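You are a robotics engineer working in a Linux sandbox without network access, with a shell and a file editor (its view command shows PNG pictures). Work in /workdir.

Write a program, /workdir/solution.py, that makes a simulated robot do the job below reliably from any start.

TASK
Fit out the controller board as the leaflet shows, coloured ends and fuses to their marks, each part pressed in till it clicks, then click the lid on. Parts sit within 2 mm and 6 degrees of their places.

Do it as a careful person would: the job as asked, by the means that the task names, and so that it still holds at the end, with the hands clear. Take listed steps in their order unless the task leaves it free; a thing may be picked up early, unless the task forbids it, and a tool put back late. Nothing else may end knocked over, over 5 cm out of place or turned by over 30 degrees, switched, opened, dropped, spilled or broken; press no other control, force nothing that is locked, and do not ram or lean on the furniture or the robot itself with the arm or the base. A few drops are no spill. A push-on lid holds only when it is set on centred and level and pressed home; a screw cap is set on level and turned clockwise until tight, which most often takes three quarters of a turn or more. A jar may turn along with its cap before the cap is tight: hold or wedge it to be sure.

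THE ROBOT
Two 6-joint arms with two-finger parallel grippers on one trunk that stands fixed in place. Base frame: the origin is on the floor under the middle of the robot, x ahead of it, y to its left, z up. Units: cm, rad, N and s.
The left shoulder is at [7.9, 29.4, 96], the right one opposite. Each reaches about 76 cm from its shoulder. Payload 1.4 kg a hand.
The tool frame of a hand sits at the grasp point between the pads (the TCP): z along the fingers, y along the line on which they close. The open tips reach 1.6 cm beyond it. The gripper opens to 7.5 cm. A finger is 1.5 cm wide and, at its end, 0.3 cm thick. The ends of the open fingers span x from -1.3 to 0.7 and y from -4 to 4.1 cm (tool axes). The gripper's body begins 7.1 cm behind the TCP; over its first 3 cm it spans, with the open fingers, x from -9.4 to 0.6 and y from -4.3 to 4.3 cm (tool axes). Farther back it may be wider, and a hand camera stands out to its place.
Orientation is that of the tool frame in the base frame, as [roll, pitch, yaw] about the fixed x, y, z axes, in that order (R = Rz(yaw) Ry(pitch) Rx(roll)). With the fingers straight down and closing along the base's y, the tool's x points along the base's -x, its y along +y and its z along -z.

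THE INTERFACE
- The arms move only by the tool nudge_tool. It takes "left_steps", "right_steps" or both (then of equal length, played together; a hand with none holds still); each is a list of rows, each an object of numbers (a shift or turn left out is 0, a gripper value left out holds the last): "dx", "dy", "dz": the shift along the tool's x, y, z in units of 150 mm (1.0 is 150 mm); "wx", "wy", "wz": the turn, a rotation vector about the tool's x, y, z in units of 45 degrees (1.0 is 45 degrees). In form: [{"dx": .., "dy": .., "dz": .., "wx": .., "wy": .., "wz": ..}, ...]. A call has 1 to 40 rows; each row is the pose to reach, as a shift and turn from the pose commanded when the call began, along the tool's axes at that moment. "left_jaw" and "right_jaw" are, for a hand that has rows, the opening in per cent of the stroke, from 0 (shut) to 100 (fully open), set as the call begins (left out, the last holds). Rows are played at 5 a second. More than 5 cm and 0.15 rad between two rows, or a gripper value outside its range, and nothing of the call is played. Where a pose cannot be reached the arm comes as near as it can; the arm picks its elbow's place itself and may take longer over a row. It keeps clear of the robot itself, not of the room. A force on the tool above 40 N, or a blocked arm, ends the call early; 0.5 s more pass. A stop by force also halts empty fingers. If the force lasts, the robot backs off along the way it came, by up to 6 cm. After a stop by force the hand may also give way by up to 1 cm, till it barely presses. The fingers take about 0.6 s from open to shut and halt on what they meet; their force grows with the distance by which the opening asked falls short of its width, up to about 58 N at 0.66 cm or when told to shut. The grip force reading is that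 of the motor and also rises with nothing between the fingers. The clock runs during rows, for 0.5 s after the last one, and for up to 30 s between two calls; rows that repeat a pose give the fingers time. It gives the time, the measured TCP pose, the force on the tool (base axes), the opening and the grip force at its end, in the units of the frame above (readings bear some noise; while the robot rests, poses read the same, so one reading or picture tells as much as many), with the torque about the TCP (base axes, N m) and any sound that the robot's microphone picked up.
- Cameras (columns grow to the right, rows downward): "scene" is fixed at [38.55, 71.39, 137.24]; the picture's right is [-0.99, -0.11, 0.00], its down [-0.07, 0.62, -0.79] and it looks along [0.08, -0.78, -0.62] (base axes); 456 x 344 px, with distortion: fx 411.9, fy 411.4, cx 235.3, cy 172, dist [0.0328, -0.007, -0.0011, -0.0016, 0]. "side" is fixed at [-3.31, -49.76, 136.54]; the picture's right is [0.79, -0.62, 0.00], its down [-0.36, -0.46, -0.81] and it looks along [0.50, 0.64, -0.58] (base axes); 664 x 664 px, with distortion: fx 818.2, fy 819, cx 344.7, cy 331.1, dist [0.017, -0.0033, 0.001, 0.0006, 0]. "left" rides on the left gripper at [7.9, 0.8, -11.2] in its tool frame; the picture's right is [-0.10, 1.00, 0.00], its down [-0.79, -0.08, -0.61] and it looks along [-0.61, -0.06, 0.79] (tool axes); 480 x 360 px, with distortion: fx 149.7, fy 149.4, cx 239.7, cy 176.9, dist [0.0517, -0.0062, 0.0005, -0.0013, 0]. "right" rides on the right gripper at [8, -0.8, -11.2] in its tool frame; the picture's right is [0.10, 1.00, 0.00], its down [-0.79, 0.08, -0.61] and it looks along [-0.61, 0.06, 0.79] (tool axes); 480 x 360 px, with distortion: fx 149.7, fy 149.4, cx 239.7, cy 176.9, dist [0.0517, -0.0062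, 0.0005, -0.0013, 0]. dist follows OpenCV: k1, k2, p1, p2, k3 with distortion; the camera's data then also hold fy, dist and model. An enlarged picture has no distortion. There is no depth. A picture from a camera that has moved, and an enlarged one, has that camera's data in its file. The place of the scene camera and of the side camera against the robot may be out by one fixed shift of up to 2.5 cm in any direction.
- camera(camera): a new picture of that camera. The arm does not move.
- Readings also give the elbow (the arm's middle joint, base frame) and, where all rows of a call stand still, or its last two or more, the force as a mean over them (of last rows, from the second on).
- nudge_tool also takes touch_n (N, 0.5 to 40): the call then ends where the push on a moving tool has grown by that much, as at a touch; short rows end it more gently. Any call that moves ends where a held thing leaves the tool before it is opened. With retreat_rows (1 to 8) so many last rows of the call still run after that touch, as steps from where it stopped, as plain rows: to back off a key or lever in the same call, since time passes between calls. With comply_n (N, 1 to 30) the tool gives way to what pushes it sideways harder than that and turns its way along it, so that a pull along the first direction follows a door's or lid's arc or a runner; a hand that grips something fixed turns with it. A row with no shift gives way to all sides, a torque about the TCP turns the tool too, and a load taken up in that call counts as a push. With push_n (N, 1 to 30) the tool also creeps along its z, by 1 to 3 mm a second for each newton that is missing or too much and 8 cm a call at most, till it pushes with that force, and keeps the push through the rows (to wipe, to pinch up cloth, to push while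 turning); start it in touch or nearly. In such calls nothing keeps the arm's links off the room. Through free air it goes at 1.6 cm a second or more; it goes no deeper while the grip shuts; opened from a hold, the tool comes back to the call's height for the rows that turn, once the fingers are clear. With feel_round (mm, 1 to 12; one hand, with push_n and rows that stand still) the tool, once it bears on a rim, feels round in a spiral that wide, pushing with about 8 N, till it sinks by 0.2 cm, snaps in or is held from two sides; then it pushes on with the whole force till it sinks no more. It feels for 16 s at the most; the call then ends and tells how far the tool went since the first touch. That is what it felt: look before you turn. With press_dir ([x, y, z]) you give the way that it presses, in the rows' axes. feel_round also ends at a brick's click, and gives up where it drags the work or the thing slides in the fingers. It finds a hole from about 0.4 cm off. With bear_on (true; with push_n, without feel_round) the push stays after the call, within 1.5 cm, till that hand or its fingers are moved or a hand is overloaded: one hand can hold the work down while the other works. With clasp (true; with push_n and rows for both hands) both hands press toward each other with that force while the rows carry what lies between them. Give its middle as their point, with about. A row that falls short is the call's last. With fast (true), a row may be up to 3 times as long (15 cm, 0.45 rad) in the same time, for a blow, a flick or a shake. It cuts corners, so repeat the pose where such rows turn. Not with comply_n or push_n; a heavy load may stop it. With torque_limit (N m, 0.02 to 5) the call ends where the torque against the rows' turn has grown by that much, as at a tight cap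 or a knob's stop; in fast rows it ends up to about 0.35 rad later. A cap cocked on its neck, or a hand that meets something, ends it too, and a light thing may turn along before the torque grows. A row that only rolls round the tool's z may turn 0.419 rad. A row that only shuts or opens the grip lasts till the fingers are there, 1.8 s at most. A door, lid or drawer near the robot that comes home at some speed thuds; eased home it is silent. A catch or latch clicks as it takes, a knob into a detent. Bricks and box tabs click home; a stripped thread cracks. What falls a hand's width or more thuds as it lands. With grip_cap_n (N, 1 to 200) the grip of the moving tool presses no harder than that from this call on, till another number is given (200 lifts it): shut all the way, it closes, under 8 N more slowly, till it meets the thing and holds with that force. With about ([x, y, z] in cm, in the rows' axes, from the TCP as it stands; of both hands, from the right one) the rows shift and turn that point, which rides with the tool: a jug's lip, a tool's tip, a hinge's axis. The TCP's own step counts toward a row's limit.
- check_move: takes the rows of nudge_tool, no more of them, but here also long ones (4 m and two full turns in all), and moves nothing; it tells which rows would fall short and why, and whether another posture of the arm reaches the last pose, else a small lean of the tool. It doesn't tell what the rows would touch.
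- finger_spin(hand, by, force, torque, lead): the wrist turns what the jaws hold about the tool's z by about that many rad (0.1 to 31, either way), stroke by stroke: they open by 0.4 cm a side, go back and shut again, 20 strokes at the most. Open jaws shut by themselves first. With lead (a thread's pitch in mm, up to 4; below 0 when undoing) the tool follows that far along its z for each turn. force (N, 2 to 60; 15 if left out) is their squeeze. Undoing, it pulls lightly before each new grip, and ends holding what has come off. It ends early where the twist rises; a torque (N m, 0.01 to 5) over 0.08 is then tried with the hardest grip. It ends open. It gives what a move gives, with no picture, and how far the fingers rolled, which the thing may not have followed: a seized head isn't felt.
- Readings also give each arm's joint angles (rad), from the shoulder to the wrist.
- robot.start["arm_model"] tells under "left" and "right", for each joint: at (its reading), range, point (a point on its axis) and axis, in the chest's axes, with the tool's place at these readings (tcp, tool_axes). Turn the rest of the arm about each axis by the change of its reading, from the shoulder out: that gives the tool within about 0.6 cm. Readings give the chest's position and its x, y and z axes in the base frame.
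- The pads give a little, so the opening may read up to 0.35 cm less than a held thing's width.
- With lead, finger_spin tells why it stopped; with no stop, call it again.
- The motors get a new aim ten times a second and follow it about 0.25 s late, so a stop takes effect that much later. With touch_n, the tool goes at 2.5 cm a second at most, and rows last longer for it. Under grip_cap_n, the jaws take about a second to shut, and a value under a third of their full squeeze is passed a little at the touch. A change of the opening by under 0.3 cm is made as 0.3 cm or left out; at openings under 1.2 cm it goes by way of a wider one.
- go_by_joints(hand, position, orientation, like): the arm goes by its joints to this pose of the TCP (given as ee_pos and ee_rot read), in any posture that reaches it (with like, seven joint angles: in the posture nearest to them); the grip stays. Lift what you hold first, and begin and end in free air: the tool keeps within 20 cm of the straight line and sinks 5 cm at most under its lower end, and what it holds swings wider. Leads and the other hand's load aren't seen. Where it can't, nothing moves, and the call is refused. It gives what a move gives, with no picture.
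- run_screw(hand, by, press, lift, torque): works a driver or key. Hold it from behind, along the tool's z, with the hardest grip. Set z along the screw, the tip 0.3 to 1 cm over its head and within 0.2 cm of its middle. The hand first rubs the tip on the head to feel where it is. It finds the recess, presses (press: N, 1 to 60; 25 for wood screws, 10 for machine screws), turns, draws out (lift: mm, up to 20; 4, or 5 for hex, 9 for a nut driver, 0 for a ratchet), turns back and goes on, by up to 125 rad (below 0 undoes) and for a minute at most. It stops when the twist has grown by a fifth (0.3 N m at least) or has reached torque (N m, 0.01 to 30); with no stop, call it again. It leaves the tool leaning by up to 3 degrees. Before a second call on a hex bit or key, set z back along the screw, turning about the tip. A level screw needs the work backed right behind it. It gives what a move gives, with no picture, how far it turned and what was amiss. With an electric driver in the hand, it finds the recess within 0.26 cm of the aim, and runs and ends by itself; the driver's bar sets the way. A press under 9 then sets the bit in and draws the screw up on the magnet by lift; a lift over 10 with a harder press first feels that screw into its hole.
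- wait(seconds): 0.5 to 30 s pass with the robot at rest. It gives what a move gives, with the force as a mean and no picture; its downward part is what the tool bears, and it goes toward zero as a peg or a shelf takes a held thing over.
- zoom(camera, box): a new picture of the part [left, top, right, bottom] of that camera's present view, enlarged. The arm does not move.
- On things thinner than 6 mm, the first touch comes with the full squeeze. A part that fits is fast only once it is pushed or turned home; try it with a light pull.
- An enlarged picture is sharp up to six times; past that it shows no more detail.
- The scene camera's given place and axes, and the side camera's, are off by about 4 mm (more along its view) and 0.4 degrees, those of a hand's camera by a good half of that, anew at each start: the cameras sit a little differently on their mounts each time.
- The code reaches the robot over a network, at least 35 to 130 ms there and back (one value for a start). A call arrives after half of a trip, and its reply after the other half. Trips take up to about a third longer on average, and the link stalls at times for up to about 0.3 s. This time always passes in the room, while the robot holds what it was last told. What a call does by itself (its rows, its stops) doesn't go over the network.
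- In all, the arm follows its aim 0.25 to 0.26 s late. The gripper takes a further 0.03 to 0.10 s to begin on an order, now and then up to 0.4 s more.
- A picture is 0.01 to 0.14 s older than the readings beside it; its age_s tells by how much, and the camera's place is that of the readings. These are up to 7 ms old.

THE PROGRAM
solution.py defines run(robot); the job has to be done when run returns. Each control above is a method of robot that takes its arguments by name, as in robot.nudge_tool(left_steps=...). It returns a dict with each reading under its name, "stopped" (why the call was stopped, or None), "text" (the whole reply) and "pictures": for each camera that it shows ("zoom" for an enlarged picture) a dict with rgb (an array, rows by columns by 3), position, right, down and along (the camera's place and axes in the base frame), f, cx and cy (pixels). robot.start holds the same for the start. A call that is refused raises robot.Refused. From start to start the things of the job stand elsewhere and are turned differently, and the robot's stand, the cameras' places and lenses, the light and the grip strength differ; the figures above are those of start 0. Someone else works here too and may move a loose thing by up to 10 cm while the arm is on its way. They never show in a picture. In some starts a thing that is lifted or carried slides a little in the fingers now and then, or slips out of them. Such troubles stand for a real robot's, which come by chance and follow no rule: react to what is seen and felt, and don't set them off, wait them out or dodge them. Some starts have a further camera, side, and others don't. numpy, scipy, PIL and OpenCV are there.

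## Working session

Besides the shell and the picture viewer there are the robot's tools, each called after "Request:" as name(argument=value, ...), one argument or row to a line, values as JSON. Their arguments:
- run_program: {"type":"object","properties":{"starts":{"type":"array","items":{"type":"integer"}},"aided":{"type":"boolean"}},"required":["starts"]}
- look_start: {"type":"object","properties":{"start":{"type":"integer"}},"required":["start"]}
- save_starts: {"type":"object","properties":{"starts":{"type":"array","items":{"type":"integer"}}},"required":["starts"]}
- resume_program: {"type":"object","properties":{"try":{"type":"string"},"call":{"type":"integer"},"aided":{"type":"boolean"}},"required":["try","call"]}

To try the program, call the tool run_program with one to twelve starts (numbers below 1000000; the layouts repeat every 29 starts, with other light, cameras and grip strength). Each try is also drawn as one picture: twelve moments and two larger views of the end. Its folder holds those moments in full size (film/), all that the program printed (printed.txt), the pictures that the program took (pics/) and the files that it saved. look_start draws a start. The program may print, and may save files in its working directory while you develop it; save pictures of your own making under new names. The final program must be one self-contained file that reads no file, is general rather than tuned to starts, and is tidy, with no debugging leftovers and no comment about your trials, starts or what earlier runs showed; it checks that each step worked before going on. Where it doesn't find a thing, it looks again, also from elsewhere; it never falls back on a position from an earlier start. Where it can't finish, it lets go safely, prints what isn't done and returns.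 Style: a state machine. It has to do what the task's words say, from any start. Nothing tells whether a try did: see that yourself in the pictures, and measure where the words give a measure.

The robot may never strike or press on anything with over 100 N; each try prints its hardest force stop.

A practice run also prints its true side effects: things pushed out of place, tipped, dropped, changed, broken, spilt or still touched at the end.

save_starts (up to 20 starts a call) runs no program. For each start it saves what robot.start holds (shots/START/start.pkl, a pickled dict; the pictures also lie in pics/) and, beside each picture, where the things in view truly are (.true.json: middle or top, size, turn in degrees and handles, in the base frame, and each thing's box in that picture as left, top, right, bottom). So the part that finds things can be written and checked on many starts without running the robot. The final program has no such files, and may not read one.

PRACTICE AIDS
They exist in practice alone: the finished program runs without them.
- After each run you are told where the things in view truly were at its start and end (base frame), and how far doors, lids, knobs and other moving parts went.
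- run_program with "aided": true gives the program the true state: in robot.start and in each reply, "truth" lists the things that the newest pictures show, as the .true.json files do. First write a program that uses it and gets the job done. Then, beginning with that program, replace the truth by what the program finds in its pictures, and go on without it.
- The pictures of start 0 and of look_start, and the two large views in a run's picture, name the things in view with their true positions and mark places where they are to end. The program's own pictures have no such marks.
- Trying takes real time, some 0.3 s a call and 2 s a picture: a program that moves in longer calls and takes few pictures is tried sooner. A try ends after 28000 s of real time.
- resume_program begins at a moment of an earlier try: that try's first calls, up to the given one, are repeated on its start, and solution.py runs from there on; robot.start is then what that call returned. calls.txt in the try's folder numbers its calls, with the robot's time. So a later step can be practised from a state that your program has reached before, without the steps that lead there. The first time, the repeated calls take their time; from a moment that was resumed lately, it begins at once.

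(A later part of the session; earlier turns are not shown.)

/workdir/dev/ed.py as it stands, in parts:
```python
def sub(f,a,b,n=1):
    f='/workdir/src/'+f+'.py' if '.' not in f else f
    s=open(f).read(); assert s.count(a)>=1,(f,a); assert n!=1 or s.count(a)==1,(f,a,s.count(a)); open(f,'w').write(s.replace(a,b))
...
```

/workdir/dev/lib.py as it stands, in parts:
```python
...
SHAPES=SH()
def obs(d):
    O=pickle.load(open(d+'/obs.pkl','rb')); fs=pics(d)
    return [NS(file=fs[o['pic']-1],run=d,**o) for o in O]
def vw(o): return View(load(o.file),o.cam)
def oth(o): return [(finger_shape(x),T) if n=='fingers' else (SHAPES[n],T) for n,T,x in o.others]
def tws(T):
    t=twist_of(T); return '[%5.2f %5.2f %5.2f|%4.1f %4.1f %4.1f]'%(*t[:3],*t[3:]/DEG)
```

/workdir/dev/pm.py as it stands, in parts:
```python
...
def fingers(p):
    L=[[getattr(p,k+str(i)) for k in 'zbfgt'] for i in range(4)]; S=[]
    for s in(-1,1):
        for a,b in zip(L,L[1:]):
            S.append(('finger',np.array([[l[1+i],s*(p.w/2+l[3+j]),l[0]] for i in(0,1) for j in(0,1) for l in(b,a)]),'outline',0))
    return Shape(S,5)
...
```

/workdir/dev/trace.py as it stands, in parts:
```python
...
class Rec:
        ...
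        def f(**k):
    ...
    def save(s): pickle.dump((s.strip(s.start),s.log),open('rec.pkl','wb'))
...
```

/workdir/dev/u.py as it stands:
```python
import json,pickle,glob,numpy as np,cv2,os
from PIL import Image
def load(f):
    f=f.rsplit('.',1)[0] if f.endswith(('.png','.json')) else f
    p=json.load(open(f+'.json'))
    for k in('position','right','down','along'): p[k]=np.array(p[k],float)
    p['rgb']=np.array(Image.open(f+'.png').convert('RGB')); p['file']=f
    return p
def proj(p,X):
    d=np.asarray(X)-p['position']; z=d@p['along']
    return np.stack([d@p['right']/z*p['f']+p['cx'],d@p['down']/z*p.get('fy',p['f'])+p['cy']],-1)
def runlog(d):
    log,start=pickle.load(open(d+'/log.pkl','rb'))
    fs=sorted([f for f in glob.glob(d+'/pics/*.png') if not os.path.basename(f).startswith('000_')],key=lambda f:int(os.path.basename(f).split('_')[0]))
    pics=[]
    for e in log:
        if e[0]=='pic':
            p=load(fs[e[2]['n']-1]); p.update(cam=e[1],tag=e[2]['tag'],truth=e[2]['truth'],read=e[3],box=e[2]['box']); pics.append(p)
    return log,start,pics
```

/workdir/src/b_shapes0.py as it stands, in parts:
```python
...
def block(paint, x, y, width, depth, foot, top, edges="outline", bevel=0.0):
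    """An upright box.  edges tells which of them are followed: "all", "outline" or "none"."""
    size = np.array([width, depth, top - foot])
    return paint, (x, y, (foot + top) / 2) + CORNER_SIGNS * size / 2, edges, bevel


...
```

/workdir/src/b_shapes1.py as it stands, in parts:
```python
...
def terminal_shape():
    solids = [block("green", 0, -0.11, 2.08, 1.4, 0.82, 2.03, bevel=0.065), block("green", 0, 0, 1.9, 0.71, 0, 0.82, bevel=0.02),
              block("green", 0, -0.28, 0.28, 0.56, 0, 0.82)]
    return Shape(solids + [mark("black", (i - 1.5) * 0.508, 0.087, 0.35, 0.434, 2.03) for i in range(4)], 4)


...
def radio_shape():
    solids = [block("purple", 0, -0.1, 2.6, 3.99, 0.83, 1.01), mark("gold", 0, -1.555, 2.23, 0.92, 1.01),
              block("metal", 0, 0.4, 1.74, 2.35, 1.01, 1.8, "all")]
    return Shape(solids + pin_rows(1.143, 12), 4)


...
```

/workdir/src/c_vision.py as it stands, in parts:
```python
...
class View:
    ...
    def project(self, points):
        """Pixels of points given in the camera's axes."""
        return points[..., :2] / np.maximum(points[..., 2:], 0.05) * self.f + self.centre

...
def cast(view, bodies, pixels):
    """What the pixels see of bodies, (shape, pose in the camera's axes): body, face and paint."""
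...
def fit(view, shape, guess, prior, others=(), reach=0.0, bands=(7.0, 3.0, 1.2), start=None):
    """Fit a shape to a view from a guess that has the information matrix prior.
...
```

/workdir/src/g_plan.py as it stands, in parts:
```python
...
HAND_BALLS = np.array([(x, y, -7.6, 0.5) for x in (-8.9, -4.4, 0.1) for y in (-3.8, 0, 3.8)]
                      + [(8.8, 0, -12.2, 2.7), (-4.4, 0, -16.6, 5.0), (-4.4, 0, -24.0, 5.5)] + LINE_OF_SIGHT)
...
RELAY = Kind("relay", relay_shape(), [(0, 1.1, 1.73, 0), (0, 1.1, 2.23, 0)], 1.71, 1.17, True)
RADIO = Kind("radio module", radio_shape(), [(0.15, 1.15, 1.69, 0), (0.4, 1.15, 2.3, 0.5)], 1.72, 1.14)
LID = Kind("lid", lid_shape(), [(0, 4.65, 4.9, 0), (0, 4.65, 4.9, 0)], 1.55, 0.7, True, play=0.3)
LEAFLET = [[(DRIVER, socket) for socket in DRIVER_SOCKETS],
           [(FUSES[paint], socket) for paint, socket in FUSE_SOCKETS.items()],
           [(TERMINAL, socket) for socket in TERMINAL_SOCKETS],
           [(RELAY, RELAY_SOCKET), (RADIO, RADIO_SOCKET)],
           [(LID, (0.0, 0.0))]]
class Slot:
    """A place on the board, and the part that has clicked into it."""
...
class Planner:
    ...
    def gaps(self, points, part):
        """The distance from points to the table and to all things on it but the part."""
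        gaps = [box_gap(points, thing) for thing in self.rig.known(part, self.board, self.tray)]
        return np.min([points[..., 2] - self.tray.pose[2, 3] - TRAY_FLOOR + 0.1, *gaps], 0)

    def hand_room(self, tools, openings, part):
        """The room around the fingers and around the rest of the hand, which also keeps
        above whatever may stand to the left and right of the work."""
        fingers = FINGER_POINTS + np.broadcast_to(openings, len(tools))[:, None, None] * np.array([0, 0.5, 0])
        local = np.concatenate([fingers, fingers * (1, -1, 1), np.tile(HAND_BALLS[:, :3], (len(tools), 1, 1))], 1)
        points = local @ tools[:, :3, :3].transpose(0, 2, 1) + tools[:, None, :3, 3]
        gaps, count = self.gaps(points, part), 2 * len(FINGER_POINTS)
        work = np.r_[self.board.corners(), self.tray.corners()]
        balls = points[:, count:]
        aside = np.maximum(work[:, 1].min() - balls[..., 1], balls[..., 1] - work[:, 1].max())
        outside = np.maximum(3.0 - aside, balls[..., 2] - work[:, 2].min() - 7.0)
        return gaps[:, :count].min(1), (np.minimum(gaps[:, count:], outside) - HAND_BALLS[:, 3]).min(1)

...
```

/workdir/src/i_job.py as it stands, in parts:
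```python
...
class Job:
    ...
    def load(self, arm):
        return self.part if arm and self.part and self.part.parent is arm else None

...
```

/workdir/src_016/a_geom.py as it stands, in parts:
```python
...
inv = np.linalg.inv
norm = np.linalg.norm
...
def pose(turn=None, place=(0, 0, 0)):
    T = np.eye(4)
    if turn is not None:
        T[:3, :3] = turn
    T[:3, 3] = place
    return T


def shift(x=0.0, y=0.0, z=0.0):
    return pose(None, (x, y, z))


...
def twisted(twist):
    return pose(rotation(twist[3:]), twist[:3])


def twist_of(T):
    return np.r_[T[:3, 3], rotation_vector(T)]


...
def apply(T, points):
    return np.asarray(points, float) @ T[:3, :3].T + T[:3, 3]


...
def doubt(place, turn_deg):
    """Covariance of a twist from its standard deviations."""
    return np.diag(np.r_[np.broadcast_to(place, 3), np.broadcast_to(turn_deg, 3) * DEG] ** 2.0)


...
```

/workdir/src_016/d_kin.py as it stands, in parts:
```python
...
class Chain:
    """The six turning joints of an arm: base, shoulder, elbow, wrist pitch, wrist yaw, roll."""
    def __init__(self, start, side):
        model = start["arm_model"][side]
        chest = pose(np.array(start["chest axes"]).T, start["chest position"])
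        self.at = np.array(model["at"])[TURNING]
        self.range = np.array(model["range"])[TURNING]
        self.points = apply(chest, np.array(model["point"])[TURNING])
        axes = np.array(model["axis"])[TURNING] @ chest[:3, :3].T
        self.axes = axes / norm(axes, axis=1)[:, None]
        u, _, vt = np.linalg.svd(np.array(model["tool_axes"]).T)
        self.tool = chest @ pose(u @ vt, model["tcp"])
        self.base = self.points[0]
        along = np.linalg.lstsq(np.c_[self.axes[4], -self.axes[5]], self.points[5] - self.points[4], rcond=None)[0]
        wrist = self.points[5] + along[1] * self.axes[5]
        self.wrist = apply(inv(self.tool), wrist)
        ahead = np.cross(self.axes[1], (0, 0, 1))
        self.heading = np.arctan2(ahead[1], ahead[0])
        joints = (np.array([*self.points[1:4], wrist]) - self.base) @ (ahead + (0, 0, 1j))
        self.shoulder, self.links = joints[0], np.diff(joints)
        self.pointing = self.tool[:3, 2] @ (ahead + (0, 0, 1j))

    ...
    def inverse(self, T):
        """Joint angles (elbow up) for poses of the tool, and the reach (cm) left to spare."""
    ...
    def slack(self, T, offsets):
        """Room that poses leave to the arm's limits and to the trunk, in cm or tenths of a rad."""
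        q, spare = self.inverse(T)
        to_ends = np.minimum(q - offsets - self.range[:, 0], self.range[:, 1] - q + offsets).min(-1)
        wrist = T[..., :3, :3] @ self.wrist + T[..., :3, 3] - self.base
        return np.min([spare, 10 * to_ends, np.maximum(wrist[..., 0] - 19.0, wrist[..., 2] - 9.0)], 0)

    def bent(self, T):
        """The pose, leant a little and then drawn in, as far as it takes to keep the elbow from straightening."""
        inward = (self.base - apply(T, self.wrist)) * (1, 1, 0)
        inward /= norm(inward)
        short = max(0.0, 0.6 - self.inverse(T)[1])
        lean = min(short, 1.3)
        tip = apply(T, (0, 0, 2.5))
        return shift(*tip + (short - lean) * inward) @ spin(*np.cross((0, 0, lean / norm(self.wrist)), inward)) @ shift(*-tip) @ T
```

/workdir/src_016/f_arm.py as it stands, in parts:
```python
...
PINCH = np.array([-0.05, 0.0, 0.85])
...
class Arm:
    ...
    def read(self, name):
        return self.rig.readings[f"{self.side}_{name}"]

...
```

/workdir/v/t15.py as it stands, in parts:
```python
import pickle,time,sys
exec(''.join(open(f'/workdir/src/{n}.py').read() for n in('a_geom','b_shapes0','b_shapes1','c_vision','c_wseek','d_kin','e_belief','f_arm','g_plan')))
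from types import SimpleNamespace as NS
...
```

```bash
cd /workdir && cat src/a_geom.py | head -30; cat > v/t53.py <<'E'
exec(open('/workdir/dev/lib.py').read())
from scipy.optimize import minimize
def grain(view):
    smooth=cv2.GaussianBlur(np.log(view.rgb+14),(0,0),1.2)
    g=np.concatenate([np.gradient(smooth,axis=a) for a in (0,1)],-1)
    return g/(norm(g,axis=-1,keepdims=True)+0.06)
def samp(im,px):
    m=np.float32(px[:,None]); return np.concatenate([cv2.remap(np.ascontiguousarray(im[...,i:i+3]),m,None,cv2.INTER_LINEAR) for i in (0,3)],-1).ravel()
def drift(va,vb,sh,T,fingers):
    px=va.project(apply(T,sh.corners)).reshape(-1,2); lo,hi=px.min(0),px.max(0)
    px=np.stack(np.meshgrid(*np.linspace(lo,hi,70).T),-1).reshape(-1,2)
    body,face,_=cast(va,[(sh,T),fingers],px)
    m=((body==0).reshape(70,70)&(cv2.dilate(np.uint8(body==1).reshape(70,70),np.ones((5,5)))==0)).ravel()
    px,face=px[m],face[m]
    rays=np.c_[(px-va.centre)/va.f,np.ones(len(px))]
    n=sh.normals.reshape(-1,3)[face]@T[:3,:3].T; P=rays*((sh.offsets.ravel()[face]+n@T[:3,3])/(n*rays).sum(1))[:,None]
    pads=fingers[1]@shift(*PINCH); P=apply(inv(pads),P)
    A=samp(grain(va),px); G=grain(vb); G=[np.ascontiguousarray(G[...,i:i+3]) for i in (0,3)]
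    def move(x): return twisted(np.array([x[0],0,x[1],0,x[2],0]))
    def score(x):
        q=np.float32(vb.project(apply(pads@move(x),P))[:,None]); B=np.concatenate([cv2.remap(g,q,None,cv2.INTER_LINEAR) for g in G],-1).ravel(); return A@B/norm(A)/(norm(B)+1e-6)
    down=(inv(pads)@T)[:3,2]*-1
    x0=max((np.array([down[0]*s,down[2]*s,0]) for s in np.arange(-.3,.7,.025)),key=score)
    r=minimize(lambda x:-score(x)+0.3*((x-x0)**2).sum(),x0,method='Nelder-Mead',options=dict(initial_simplex=x0+np.r_[np.zeros((1,3)),np.eye(3)*.02],xatol=.002,fatol=1e-4))
    return score(np.zeros(3)),score(r.x),inv(T)@pads@move(r.x)@inv(pads)@T,r.x
R=[]
for d in sorted(glob.glob('runs/%s_*'%sys.argv[1])):
    O=[o for o in obs(d) if o.mine]
    for a,b in zip(O,O[1:]):
        if b.held and a.held and b.name!='lid' and b.state!='take':
            t0=time.time(); s0,s1,M,x=drift(vw(a),vw(b),SHAPES[b.name],b.guess,oth(b)[0]); R.append((s0,s1,*twist_of(M),a.state=='take',time.time()-t0))
            if s1>s0*1.06 or s1<.45: print(d[-7:],b.pic,b.name[:5],a.state,b.state,'%.2f %.2f'%(s0,s1),tws(M))
R=np.array(R); pickle.dump(R,open('v/R53.pkl','wb'))
for k in (0,1):
    r=R[(R[:,8]==k)&(R[:,1]<R[:,0]*1.06)]; print(len(r),np.percentile(r[:,1],[1,10,50]),r[:,2:8].std(0)*[1,1,1,57,57,57],r[:,9].mean())
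E
python3 v/t53.py 017
```

```text
"""Fit out the controller board: drivers, fuses, terminal blocks, relay, radio, then the lid.

Lengths are in cm and angles in rad.  A pose is a 4 x 4 matrix; a twist is a shift
followed by a rotation vector.
"""
import collections
import contextlib
import itertools

import cv2
import numpy as np
from scipy.spatial.transform import Rotation

DEG = np.pi / 180
inv = np.linalg.inv
norm = np.linalg.norm


# ----------------------------------------------------------------------------- geometry

def rotation(vector):
    return cv2.Rodrigues(np.array(vector, float))[0]


def rotation_vector(matrix):
    return Rotation.from_matrix(matrix[:3, :3]).as_rotvec()


def pose(turn=None, place=(0, 0, 0)):
    T = np.eye(4)
start58 73 motor press press 0.52 0.66 [ 0.04  0.00  0.00| 0.0 -1.7 -0.0]
start58 158 termi press press 0.68 0.73 [ 0.17 -0.00 -0.09|-0.0 -1.5  0.0]
start58 177 termi press press 0.59 0.67 [ 0.08 -0.00 -0.01|-0.0 -1.2  0.0]
start58 206 relay take align 0.24 0.40 [ 0.25 -0.00  0.12| 0.0 -4.6 -0.0]
start58 215 relay align press 0.49 0.53 [ 0.13 -0.00  0.16|-0.0  1.2  0.0]
start59 47 motor press press 0.72 0.77 [ 0.02  0.00  0.01| 0.0 -0.6 -0.0]
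start59 194 termi press press 0.69 0.74 [ 0.14 -0.00 -0.09| 0.0 -1.1  0.0]
start59 197 termi press press 0.79 0.85 [ 0.13 -0.00 -0.08| 0.0 -1.3  0.0]
start59 255 relay take align 0.32 0.45 [-0.00  0.11  0.02| 4.3  0.0  0.0]
start60 167 termi press press 0.79 0.86 [ 0.12  0.00 -0.06| 0.0 -1.6 -0.0]
start60 181 termi press press 0.79 0.86 [ 0.13 -0.00 -0.08|-0.0 -1.1 -0.0]
start60 203 relay take align 0.35 0.42 [ 0.04 -0.00  0.11| 0.0  2.3 -0.0]
start61 102 motor take align 0.30 0.66 [-0.00  0.04 -0.20| 1.0  0.0 -0.0]
start61 141 blue  take align 0.73 0.80 [ 0.02  0.00 -0.08| 0.0 -3.4 -0.0]
start62 53 motor take align 0.30 0.77 [-0.00  0.00 -0.10| 1.1  0.0 -0.0]
start62 165 termi press press 0.84 0.90 [ 0.12  0.00 -0.07| 0.0 -1.3 -0.0]
start62 192 termi press press 0.82 0.89 [ 0.20 -0.00 -0.13|-0.0 -1.3 -0.0]
start62 222 relay press align 0.63 0.68 [-0.00 -0.10  0.08|-3.0  0.0  0.0]
start64 67 motor press press 0.72 0.79 [ 0.00 -0.09  0.04|-1.2 -0.1  0.0]
start64 226 relay take align 0.44 0.45 [ 0.04  0.00  0.04|-0.0  0.1 -0.0]
start65 181 termi press press 0.80 0.85 [ 0.16  0.00 -0.10| 0.0 -1.7 -0.0]
start65 182 termi press press 0.81 0.86 [ 0.16  0.00 -0.12| 0.0 -1.2 -0.0]
start65 198 termi press press 0.72 0.80 [ 0.22  0.00 -0.14| 0.0 -1.9  0.0]
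start66 163 termi press press 0.76 0.81 [ 0.22  0.00 -0.14| 0.0 -2.0 -0.0]
start66 172 termi take align 0.11 0.75 [-0.00  0.08 -0.29| 0.3  0.0 -0.0]
start68 50 motor take align 0.45 0.51 [ 0.08  0.00 -0.02| 0.0 -0.5 -0.0]
start68 79 motor take align 0.53 0.72 [-0.00  0.04 -0.25| 0.9  0.0 -0.0]
start68 123 motor take align 0.52 0.66 [-0.00  0.05 -0.11| 1.0  0.0 -0.0]
start68 185 termi take align 0.11 0.58 [ 0.08  0.00 -0.14| 0.0 -1.3 -0.0]
start68 190 termi press press 0.62 0.67 [ 0.25  0.00 -0.16| 0.0 -1.7 -0.0]
start68 191 termi press press 0.69 0.74 [ 0.12  0.00 -0.06| 0.0 -1.4 -0.0]
start68 199 radio take align 0.60 0.65 [-0.06 -0.00 -0.03|-0.0  2.9 -0.0]
start68 222 radio press press 0.78 0.87 [ 0.10 -0.00  0.03|-0.0 -3.3 -0.0]
start69 154 red f take align 0.44 0.44 [ 0.00  0.00  0.00| 0.0 -0.1 -0.0]
start69 225 relay take set_down 0.40 0.40 [ 0.04 -0.00  0.04|-0.0 -0.3 -0.0]
start69 233 relay take align 0.39 0.46 [ 0.14 -0.00  0.00|-0.1 -5.7 -0.1]
start74 36 motor take align 0.28 0.62 [ 0.00 -0.01 -0.10| 0.3  0.0  0.0]
1038 [0.63 0.75 0.9 ] [0.02 0.01 0.01 0.17 0.21 0.  ] 0.06133546052870263
160 [0.44 0.6  0.71] [0.03 0.02 0.03 0.37 0.49 0.01] 0.06404071748256683
```

```bash
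cd /workdir && cat > v/t54.py <<'E'
exec(open('/workdir/dev/lib.py').read())
R=collections.defaultdict(list)
seats={}
for step in LEAFLET:
    for k,s in step: seats.setdefault(k.name,[]).extend(Slot(k,s).seats)
for d in sorted(glob.glob('runs/%s_*'%sys.argv[1])):
    for o in obs(d):
        if not o.mine or o.name=='lid': continue
        if o.state=='inspect':
            B=[T for n,T,x in o.others if n=='board'][0]
            S=min(seats[o.name],key=lambda S:norm(twist_of(inv(B@S)@o.T)))
            if norm(twist_of(inv(B@S)@o.T))>1: continue
            G=B@S
        elif o.state in('take','align'): G=o.after
        elif o.state=='straddle': G=o.after
        else: continue
        v=vw(o); f=fit(v,SHAPES[o.name],G,inv(doubt(0.3,0.3)),oth(o),0,(4,2,1.2))
        ray=G[:3,3]/norm(G[:3,3]); R[o.name.split()[-1],o.state].append((f.T[:3,3]-G[:3,3])@ray)
for k in sorted(R): print(k,len(R[k]),'%.3f %.3f'%(np.median(R[k]),np.std(R[k])))
E
python3 v/t54.py 017
```

```text
('block', 'align') 71 -0.051 0.047
('block', 'inspect') 23 0.071 0.055
('block', 'straddle') 87 -0.011 0.017
('block', 'take') 27 -0.012 0.013
('driver', 'align') 188 -0.010 0.069
('driver', 'inspect') 60 -0.019 0.119
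('driver', 'straddle') 332 -0.013 0.015
('driver', 'take') 95 -0.013 0.036
('fuse', 'align') 67 0.029 0.082
('fuse', 'inspect') 24 -0.096 0.078
('fuse', 'take') 24 0.021 0.069
('fuse+', 'straddle') 75 -0.032 0.037
('module', 'align') 36 -0.030 0.054
('module', 'inspect') 10 0.050 0.051
('module', 'straddle') 46 0.001 0.008
('module', 'take') 13 -0.001 0.012
('relay', 'align') 33 -0.017 0.031
('relay', 'inspect') 9 -0.051 0.027
('relay', 'straddle') 46 -0.005 0.008
('relay', 'take') 15 0.009 0.013
```

```bash
cd /workdir && grep -A3 "p255" runs/017_start69/trace.txt | cut -c1-150; python3 - <<'E'
import pickle,numpy as np,glob
st,log=pickle.load(open('runs/017_start69/rec.pkl','rb'))
print([log[i][2]['left_grip_width'] for i in (601,602,603)])
st,log=pickle.load(open('runs/017_start68/rec.pkl','rb'))
for i in range(488,508):
    n,a,r=log[i]
    if n!='zoom': print(i,n,r['left_wrist_force'],r.get('left_mean force'),r['left_torque'],r['left_joint angles'][1:5],r['left_ee_pos'])
print(log[502][2]['text'][-600:])
R=[]
for d in glob.glob('runs/01[5-7]*'):
    st,log=pickle.load(open(d+'/rec.pkl','rb'))
    for n,a,r in log:
        if n=='nudge_tool':
            h='left' if 'left_steps' in a else 'right'
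            R.append((r[h+'_joint angles'][3],np.linalg.norm(r[h+'_wrist_force'][:2])))
R=np.array(R)
for lo in np.arange(.3,1.3,.1):
    m=(R[:,0]>=lo)&(R[:,0]<lo+.1)
    if m.any(): print('%.1f'%lo,m.sum(),np.percentile(R[m,1],[50,90,100]).round(1))
E
```

```text
    p255 radio 0.80/153 tool[ 2.62 -9.02 19.62|-2.3  0.1 12.8] F[ 1. -0. -3.] w7.47
  choose #607
== radio module left head 90 lean 20 cost 0.1 at [41.7 -9.3 74.5] to slot [42.7 14. ]
  approach #607
[2.48, 2.98, 2.98]
488 nudge_tool [-0.8, 0.3, -2.6] None [-0.05, -0.08, -0.04] [1.059, 0.0, 0.901, 0.922] [56.59, 16.75, 80.87]
490 nudge_tool [-9.7, 2.1, 0.7] [-8.07, 1.56, 0.93] [0.04, -0.07, 0.02] [1.171, 0.0, 0.716, 1.04] [56.95, 16.63, 79.98]
492 nudge_tool [9.6, -1.5, -1.0] [8.98, -2.08, -1.33] [-0.03, 0.05, -0.07] [1.072, 0.0, 0.932, 0.857] [57.01, 16.41, 79.54]
494 nudge_tool [-9.8, 2.5, 0.8] [-6.01, 2.11, 3.3] [-0.02, 0.09, 0.02] [1.168, 0.0, 0.74, 0.984] [57.63, 16.28, 79.55]
496 nudge_tool [-3.1, 0.4, -0.9] [-7.96, 2.04, 0.06] [0.03, 0.03, 0.02] [1.21, 0.0, 0.635, 1.08] [57.32, 16.22, 80.05]
498 nudge_tool [8.0, -2.4, -2.5] [-61.85, 15.12, -8.04] [0.0, 0.02, 0.01] [1.232, 0.0, 0.63, 1.08] [57.08, 16.18, 79.03]
499 wait [-2.6, 0.9, -1.8] [-0.26, -0.15, -1.32] [-0.02, 0.02, 0.01] [1.222, 0.0, 0.635, 1.066] [57.42, 16.13, 79.43]
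500 nudge_tool [9.7, -2.4, -1.0] None [-0.03, 0.07, -0.03] [1.21, 0.0, 0.635, 1.1] [56.86, 16.26, 80.02]
501 wait [10.9, -2.3, -0.8] [10.58, -2.64, -1.31] [0.02, 0.05, -0.03] [1.21, 0.0, 0.642, 1.093] [56.83, 16.28, 79.9]
502 nudge_tool [8.7, -1.4, -0.4] None [0.05, 0.03, 0.01] [1.185, 0.0, 0.625, 1.141] [56.49, 16.35, 81.53]
503 wait [9.9, -2.0, 0.5] [9.06, -2.53, -0.47] [0.06, 0.04, 0.02] [1.178, 0.0, 0.63, 1.127] [56.78, 16.29, 81.73]
504 nudge_tool [8.4, -2.7, -0.5] None [0.0, 0.09, 0.01] [1.173, 0.0, 0.618, 1.143] [56.8, 16.33, 82.34]
505 wait [9.6, -2.3, -0.6] [9.22, -2.33, -0.7] [-0.02, 0.01, -0.01] [1.173, 0.0, 0.625, 1.14] [56.74, 16.37, 82.22]
506 nudge_tool [9.2, -2.0, -0.6] None [0.02, 0.04, 0.01] [1.157, 0.0, 0.632, 1.14] [56.75, 16.41, 82.75]
507 nudge_tool [2.9, -3.6, 0.0] [3.22, -3.38, 0.5] [0.05, 0.0, 0.07] [1.007, 0.0, 0.962, 1.0] [43.66, -6.38, 82.07]
.021, -3.114]
right_wrist_force: [-1.5, -0.1, 0.2]
right_torque: [0.04, 0.02, -0.01]
right_grip_width: 1.89
right_gripper_force: 0.1
right_joint angles: [-0.143, -0.134, 0.0, 1.997, 1.299, 1.587, -0.171]
right_elbow: [4.5, -29.79, 122.2]
left joints allow a turn about the tool's z of: [2.443, -1.571]
chest position: [-0.01, -0.01, 95.99]
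chest axes: [[1.0, 0.0, 0.0], [0.0, 1.0, 0.0], [0.0, 0.0, 1.0]]
stops so far: 3, the hardest at 40 N
stopped in row 6 (left hand): the force on the tool passed its limit at 40 N (the readings are from after the stop); the commanded pose is now the measured one
0.3 1 [3.3 3.3 3.3]
0.4 4 [4.8 5.4 5.5]
0.5 6 [ 4.4  8.7 11.1]
0.6 34 [ 7.2 10.2 12.1]
0.7 90 [ 7.6 11.6 14.3]
0.8 208 [ 4.9 10.4 11.6]
0.9 1033 [ 4.1 10.  12.6]
1.0 1608 [ 3.4  9.  13.4]
1.1 942 [ 2.7  8.2 11. ]
1.2 665 [ 2.9  7.4 10.4]
```

```bash
cd /workdir && cat v/t23.py; cat > v/t55.py <<'E'
exec(open('/workdir/dev/lib.py').read())
st,log=pickle.load(open('runs/017_start68/rec.pkl','rb'))
print(st['arm_model']['left']['range'])
ch=Chain(st,'left')
def rd(r): return pose(Rotation.from_euler('xyz',r['left_ee_rot']).as_matrix(),r['left_ee_pos'])
cmd=rd(st); U=np.r_[15.,15,15,np.full(3,np.pi/4)]
for i,(n,a,r) in enumerate(log):
    if n=='nudge_tool' and 'left_steps' in a:
        rows=[cmd@twisted(np.array([x[k] for k in ('dx','dy','dz','wx','wy','wz')])*U) for x in a['left_steps']]
        if i>=488: print(i,[(round(ch.inverse(T)[0][2],2),round(ch.inverse(T)[1],2)) for T in rows][:8],'read',r['left_joint angles'][3],ch.inverse(rd(r))[0][2].round(2),ch.inverse(rd(r))[1].round(2))
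        cmd=rd(r) if r['stopped'] else rows[-1]
E
python3 v/t55.py | sed 's/np.float64//g'
```

```text
import sys; sys.path.insert(0,'/workdir/dev')
from lib import *
np.set_printoptions(precision=3)
U=np.r_[15.0,15,15,np.full(3,np.pi/4)]
def rd(r,s): return pose(Rotation.from_euler('xyz',r[s+'_ee_rot']).as_matrix(),r[s+'_ee_pos'])
d=sys.argv[1]; a,b=int(sys.argv[2]),int(sys.argv[3])
start,calls=pickle.load(open(d+'/rec.pkl','rb'))
cmd={s:rd(start,s) for s in('left','right')}
tm={int(l.split()[0]):l.split()[1] for l in open(d+'/calls.txt') if l[0].isdigit()}
for i,(n,k,r) in enumerate(calls):
    if n=='nudge_tool':
        s='left' if 'left_steps' in k else 'right'; rows=k[s+'_steps']
        T=cmd[s]@twisted(np.array([rows[-1][x] for x in("dx","dy","dz","wx","wy","wz")])*U); cmd[s]=rd(r,s) if r['stopped'] else T
        if a<=i<b: print(i,tm.get(i+1),'move',len(rows),'cmd',T[:3,3],'read-cmd',rd(r,s)[:3,3]-T[:3,3],(rotation_vector(rd(r,s)@inv(T))/DEG).round(2),np.array(r[s+'_joint angles'])[TURNING])
    elif n=='zoom' and a<=i<b:
        s=k['camera']; P=picture_pose(r['pictures']['zoom'])@inv(inv(rd(start,s))@picture_pose(start['pictures'][s])); T=cmd[s]
        print(i,tm.get(i+1),'   zoom',' '*28,'read-cmd',P[:3,3]-T[:3,3],(rotation_vector(P@inv(T))/DEG).round(2),r['pictures']['zoom'].get('age_s'))
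[[-2.58309, 3.01942], [-1.53589, 2.05949], [0.0, 0.0], [0.03491, 3.05433], [-1.53589, 1.53589], [0.03491, 3.10669], [-2.05949, 2.05949]]
488 [((0.98), (3.51)), ((0.98), (3.47)), ((0.97), (3.41)), ((0.96), (3.32)), ((0.95), (3.21)), ((0.94), (3.09)), ((0.92), (2.98)), ((0.91), (2.9))] read 0.901 0.9 2.8
490 [((0.86), (2.5)), ((0.77), (1.8)), ((0.71), (1.42)), ((0.71), (1.42)), ((0.71), (1.42))] read 0.716 0.71 1.44
492 [((0.78), (1.89)), ((0.9), (2.77)), ((0.95), (3.24)), ((0.95), (3.24)), ((0.95), (3.24))] read 0.932 0.93 3.05
494 [((0.9), (2.8)), ((0.8), (1.98)), ((0.73), (1.53)), ((0.73), (1.53)), ((0.73), (1.53))] read 0.74 0.74 1.62
496 [((0.71), (1.4)), ((0.66), (1.15)), ((0.64), (1.01)), ((0.64), (1.01)), ((0.64), (1.01))] read 0.635 0.63 0.97
498 [((0.61), (0.87)), ((0.58), (0.73)), ((0.58), (0.73)), ((0.58), (0.73))] read 0.63 0.63 0.98
500 [((0.63), (0.96)), ((0.62), (0.91)), ((0.6), (0.84)), ((0.58), (0.75)), ((0.56), (0.67)), ((0.56), (0.64)), ((0.56), (0.64))] read 0.635 0.63 0.99
502 [((0.63), (0.96)), ((0.61), (0.89)), ((0.59), (0.78)), ((0.57), (0.68)), ((0.56), (0.64)), ((0.56), (0.64))] read 0.625 0.63 0.97
504 [((0.62), (0.95)), ((0.61), (0.9)), ((0.6), (0.83)), ((0.58), (0.74)), ((0.56), (0.66)), ((0.55), (0.63)), ((0.55), (0.63))] read 0.618 0.61 0.89
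506 [((0.61), (0.87)), ((0.6), (0.82)), ((0.58), (0.75)), ((0.56), (0.67)), ((0.55), (0.64)), ((0.55), (0.64))] read 0.632 0.63 0.98
507 [((0.63), (0.98)), ((0.63), (0.99)), ((0.64), (1.05)), ((0.66), (1.13)), ((0.68), (1.23)), ((0.7), (1.35)), ((0.72), (1.48)), ((0.74), (1.6))] read 0.962 0.96 3.33
509 [((0.98), (3.53)), ((1.01), (3.8)), ((1.05), (4.13)), ((1.08), (4.46)), ((1.1), (4.71)), ((1.11), (4.8)), ((1.11), (4.8)), ((1.11), (4.8))] read 1.112 1.11 4.84
510 [((1.11), (4.82)), ((1.11), (4.85)), ((1.12), (4.87)), ((1.12), (4.87)), ((1.12), (4.87)), ((1.12), (4.87))] read 1.114 1.11 4.85
511 [((1.12), (4.89)), ((1.12), (4.89)), ((1.12), (4.89)), ((1.12), (4.89))] read 1.114 1.11 4.82
512 [((1.12), (4.92)), ((1.12), (4.92)), ((1.12), (4.92)), ((1.12), (4.92))] read 1.117 1.12 4.87
513 [((1.12), (4.94)), ((1.12), (4.94)), ((1.12), (4.94)), ((1.12), (4.94))] read 1.119 1.12 4.87
514 [((1.12), (4.96)), ((1.12), (4.96)), ((1.12), (4.96)), ((1.12), (4.96))] read 1.119 1.12 4.93
515 [((1.13), (4.98)), ((1.13), (4.98)), ((1.13), (4.98)), ((1.13), (4.98))] read 1.121 1.12 4.89
516 [((1.13), (4.98)), ((1.13), (4.98)), ((1.13), (4.98)), ((1.13), (4.98))] read 1.119 1.12 4.92
517 [((1.12), (4.95)), ((1.12), (4.88)), ((1.11), (4.77)), ((1.09), (4.64)), ((1.08), (4.5)), ((1.07), (4.39)), ((1.07), (4.35)), ((1.07), (4.35))] read 1.056 1.06 4.25
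518 [((1.07), (4.4)), ((1.07), (4.4)), ((1.06), (4.3)), ((1.06), (4.3)), ((1.07), (4.4)), ((1.07), (4.39)), ((1.06), (4.31)), ((1.06), (4.31))] read 1.063 1.06 4.32
520 [((1.06), (4.31)), ((1.07), (4.42)), ((1.1), (4.71)), ((1.14), (5.18)), ((1.2), (5.8)), ((1.26), (6.55)), ((1.33), (7.41)), ((1.39), (8.36))] read 2.068 2.07 20.07
```

```bash
cd /workdir && python3 - <<'E'
import pickle,numpy as np,glob
for d in sorted(glob.glob('runs/0*')):
    try: st,log=pickle.load(open(d+'/rec.pkl','rb'))
    except Exception: continue
    o=[]
    for i,(n,a,r) in enumerate(log):
        if n=='nudge_tool':
            h='left' if 'left_steps' in a else 'right'
            if r[h+'_joint angles'][3]<.62 or r['stopped']: o.append('%d:%.2f%s(%.0f,%.0f,%.0f)'%(i,r[h+'_joint angles'][3],'S' if r['stopped'] else '',*r[h+'_ee_pos']))
    if o: print(d,' '.join(o[:8]))
E
ls runs/017_start68/film; python3 - <<'E'
from PIL import Image
import glob
f=sorted(glob.glob('/workdir/runs/017_start68/film/*'))[-3:]+['/workdir/runs/017_start68/film/00_0s.png']
W=Image.new('RGB',(1280,800))
for i,x in enumerate(f): W.paste(Image.open(x).resize((640,400)),(i%2*640,i//2*400))
W.save('/workdir/v/a.png')
E
```

```text
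runs/009_start3 75:0.58(48,-9,81) 85:0.57(48,-10,82) 109:0.38(52,-3,82)
runs/013_start1 625:1.93S(38,-8,80)
runs/013_start6 52:0.60(46,1,81) 54:0.49(47,0,79) 56:0.35(47,0,78) 58:0.41(47,-0,78) 60:0.36(47,0,77) 62:0.43(48,-0,78) 64:0.31(47,0,77) 66:0.33(47,0,77)
runs/013_start7 129:0.57(53,0,81) 156:0.62(53,-5,81)
runs/015_start29 199:0.61(54,25,78) 201:0.56(54,25,78) 203:0.49(54,25,78) 205:0.43S(54,25,78) 233:0.56(55,26,78) 235:0.48(55,26,78) 237:0.40S(55,25,78) 253:0.62(55,25,78)
runs/015_start35 416:2.13S(43,15,77)
runs/015_start39 285:1.80S(61,20,80)
runs/015_start52 723:2.66S(45,21,80) 727:2.68S(44,21,81)
runs/015_start54 758:1.58S(54,11,81)
runs/017_start66 253:0.59(55,8,83)
runs/017_start68 498:0.63S(57,16,79) 500:0.64S(57,16,80) 502:0.62S(56,16,82) 504:0.62S(57,16,82) 506:0.63S(57,16,83)
runs/017_start74 634:1.29S(49,4,88)
00_0s.png
01_33s.png
02_70s.png
03_100s.png
04_154s.png
05_194s.png
06_282s.png
07_358s.png
08_498s.png
09_623s.png
10_811s.png
11_882s.png
```

View /workdir/v/a.png

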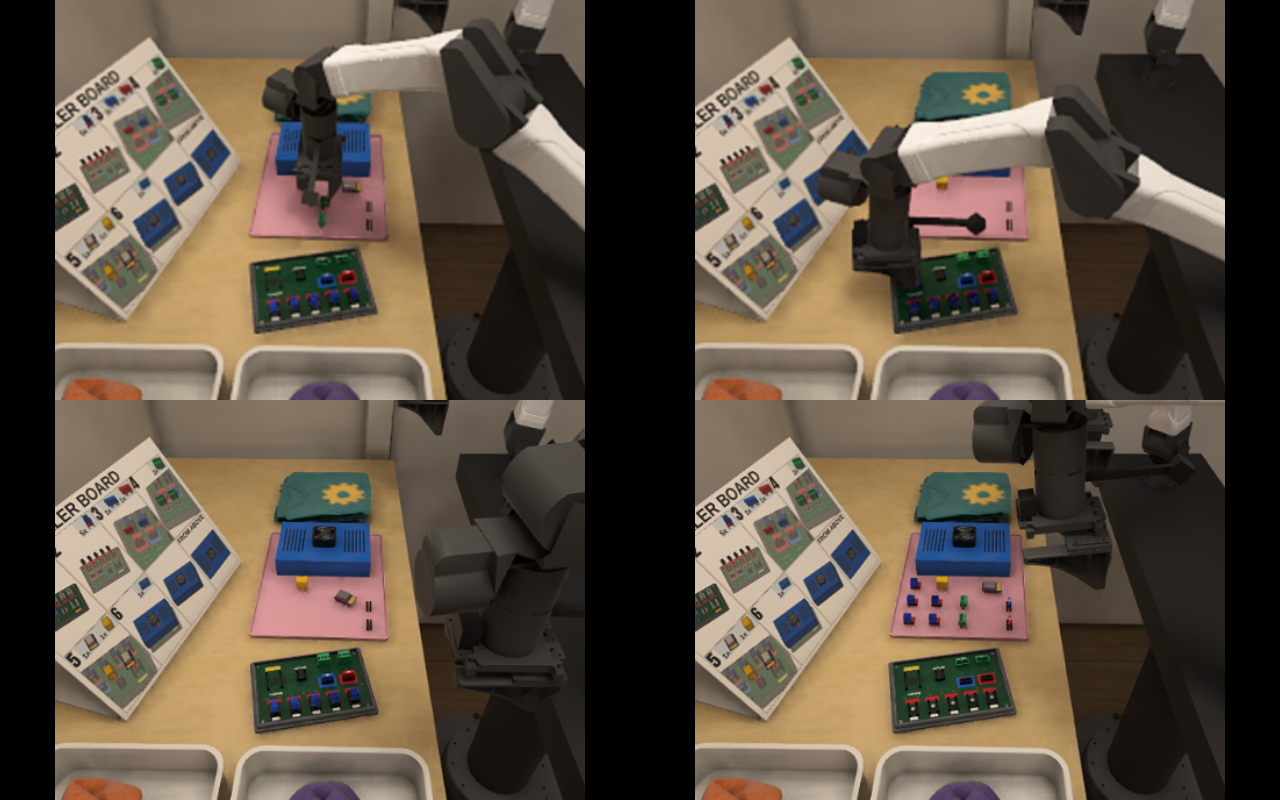

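```bash
cd /workdir && cp -r src src_017 && cat dev/ed.py && cat v/t15.py && cat > v/e1.py <<'E'
exec(open('/workdir/dev/ed.py').read())
sub('b_shapes1','block("green", 0, -0.11, 2.08, 1.4, 0.82, 2.03, bevel=0.065), block("green", 0, 0, 1.9, 0.71, 0, 0.82, bevel=0.02)','block("green", 0, -0.11, 2.065, 1.385, 0.82, 2.025, bevel=0.065), block("green", 0, 0, 1.885, 0.7, 0, 0.82, bevel=0.02)')
sub('b_shapes1','(i - 1.5) * 0.508, 0.087, 0.35, 0.434, 2.03)','(i - 1.5) * 0.505, 0.087, 0.35, 0.434, 2.025)')
sub('b_shapes1','2.6, 3.99, 0.83','2.585, 3.975, 0.83')
sub('b_shapes1','0, 0.4, 1.74, 2.35, 1.01','0, 0.4, 1.735, 2.34, 1.01')
sub('g_plan','[(0.15, 1.15, 1.69, 0), (0.4, 1.15, 2.3, 0.5)]','[(0.15, 1.18, 1.69, 0), (0.4, 1.18, 2.3, 0.5)]')
sub('d_kin','        self.base = self.points[0]\n','        self.base, self.reserve = self.points[0], 1.15\n')
sub('d_kin','short = max(0.0, 0.6 - self.inverse(T)[1])','short = max(0.0, self.reserve - self.inverse(T)[1])')
sub('d_kin','return np.min([spare, 10 * to_ends','return np.min([spare + 0.8 - self.reserve, 10 * to_ends')
sub('g_plan','return gaps[:, :count].min(1), (np.minimum(gaps[:, count:], outside) - HAND_BALLS[:, 3]).min(1)',
 'radii = HAND_BALLS[:, 3]\n        return gaps[:, :count].min(1), np.minimum(gaps[:, count:] - radii, outside - radii.clip(-0.3)).min(1)')
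E
python3 v/e1.py; python3 v/t54.py 017 | grep -E "block|module"
```

```text
def sub(f,a,b,n=1):
    f='/workdir/src/'+f+'.py' if '.' not in f else f
    s=open(f).read(); assert s.count(a)>=1,(f,a); assert n!=1 or s.count(a)==1,(f,a,s.count(a)); open(f,'w').write(s.replace(a,b))
def cut(f,a,b,new):
    f='/workdir/src/'+f+'.py' if '.' not in f else f
    s=open(f).read(); i=s.index(a); j=s.index(b,i) if b else len(s); open(f,'w').write(s[:i]+new+s[j:])
import pickle,time,sys
exec(''.join(open(f'/workdir/src/{n}.py').read() for n in('a_geom','b_shapes0','b_shapes1','c_vision','c_wseek','d_kin','e_belief','f_arm','g_plan')))
from types import SimpleNamespace as NS
L=pickle.load(open('dev/layouts.pkl','rb'))
K={'motor driver':DRIVER,'red blade fuse':FUSES['red'],'blue blade fuse':FUSES['blue'],'terminal block':TERMINAL,'plug-in relay':RELAY,'radio module':RADIO,'fan lid':LID}
tp=lambda t:flat_pose(*t['centre'][:2],t['foot_top_z'][0],t['yaw']*DEG)
EX=float(sys.argv[1])
for s in map(int,sys.argv[2:]):
    rig=Rig(NS(start=pickle.load(open(f'shots/{s}/start.pkl','rb')))); W=Frame(rig.belief,np.eye(4),doubt(1,1))
    def add(sh,k,T): t=rig.add(sh,k); t.place(W,T,doubt(1,1)); return t
    parts=[add(K[t['name']].shape,K[t['name']],tp(t)) for t in L[s] if t['name'] in K]
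    [add(Shape(holder_solids()),None,p.pose) for p in parts if p.kind in FUSES.values()]
    B=[add(board_shape(),None,tp(t)) for t in L[s] if t['name']=='controller board'][0]
    lid=[p for p in parts if p.kind is LID][0]
    T=add(tray_shape(),None,lid.pose@shift(0,8.3,-.4)@spin(z=-np.pi/2))
    for a in rig.arms: a.errors[0]=EX
    out=[]; pl=Planner(rig,B,T); t0=time.time()
    for step in LEAFLET:
        slots=[Slot(*x) for x in step]
        while slots:
            m=pl.plan([p for p in parts if p.parent is not B and p.kind in[x.kind for x in slots]],slots)
            if not m: out.append('FAIL'); break
            m.part.place(m.ground,m.goal,doubt(1,1)); i=m.part.kind.grasps.index(m.grasp)
            out.append('%s%d/%d:%.0f'%(m.arm.side[0].upper(),i//16,round(m.grasp.lean/DEG),m.cost)+('' if m.slot else '>'))
            if m.slot: slots.remove(m.slot)
    print('%2d %4d'%(s,yaw_of(B.pose)/DEG),' '.join(out),'%.0fs'%(time.time()-t0))
('block', 'align') 71 -0.144 0.045
('block', 'inspect') 23 -0.059 0.057
('block', 'straddle') 87 -0.112 0.023
('block', 'take') 27 -0.105 0.015
('module', 'align') 36 -0.065 0.049
('module', 'inspect') 10 0.007 0.047
('module', 'straddle') 46 -0.050 0.011
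('module', 'take') 13 -0.047 0.008
```

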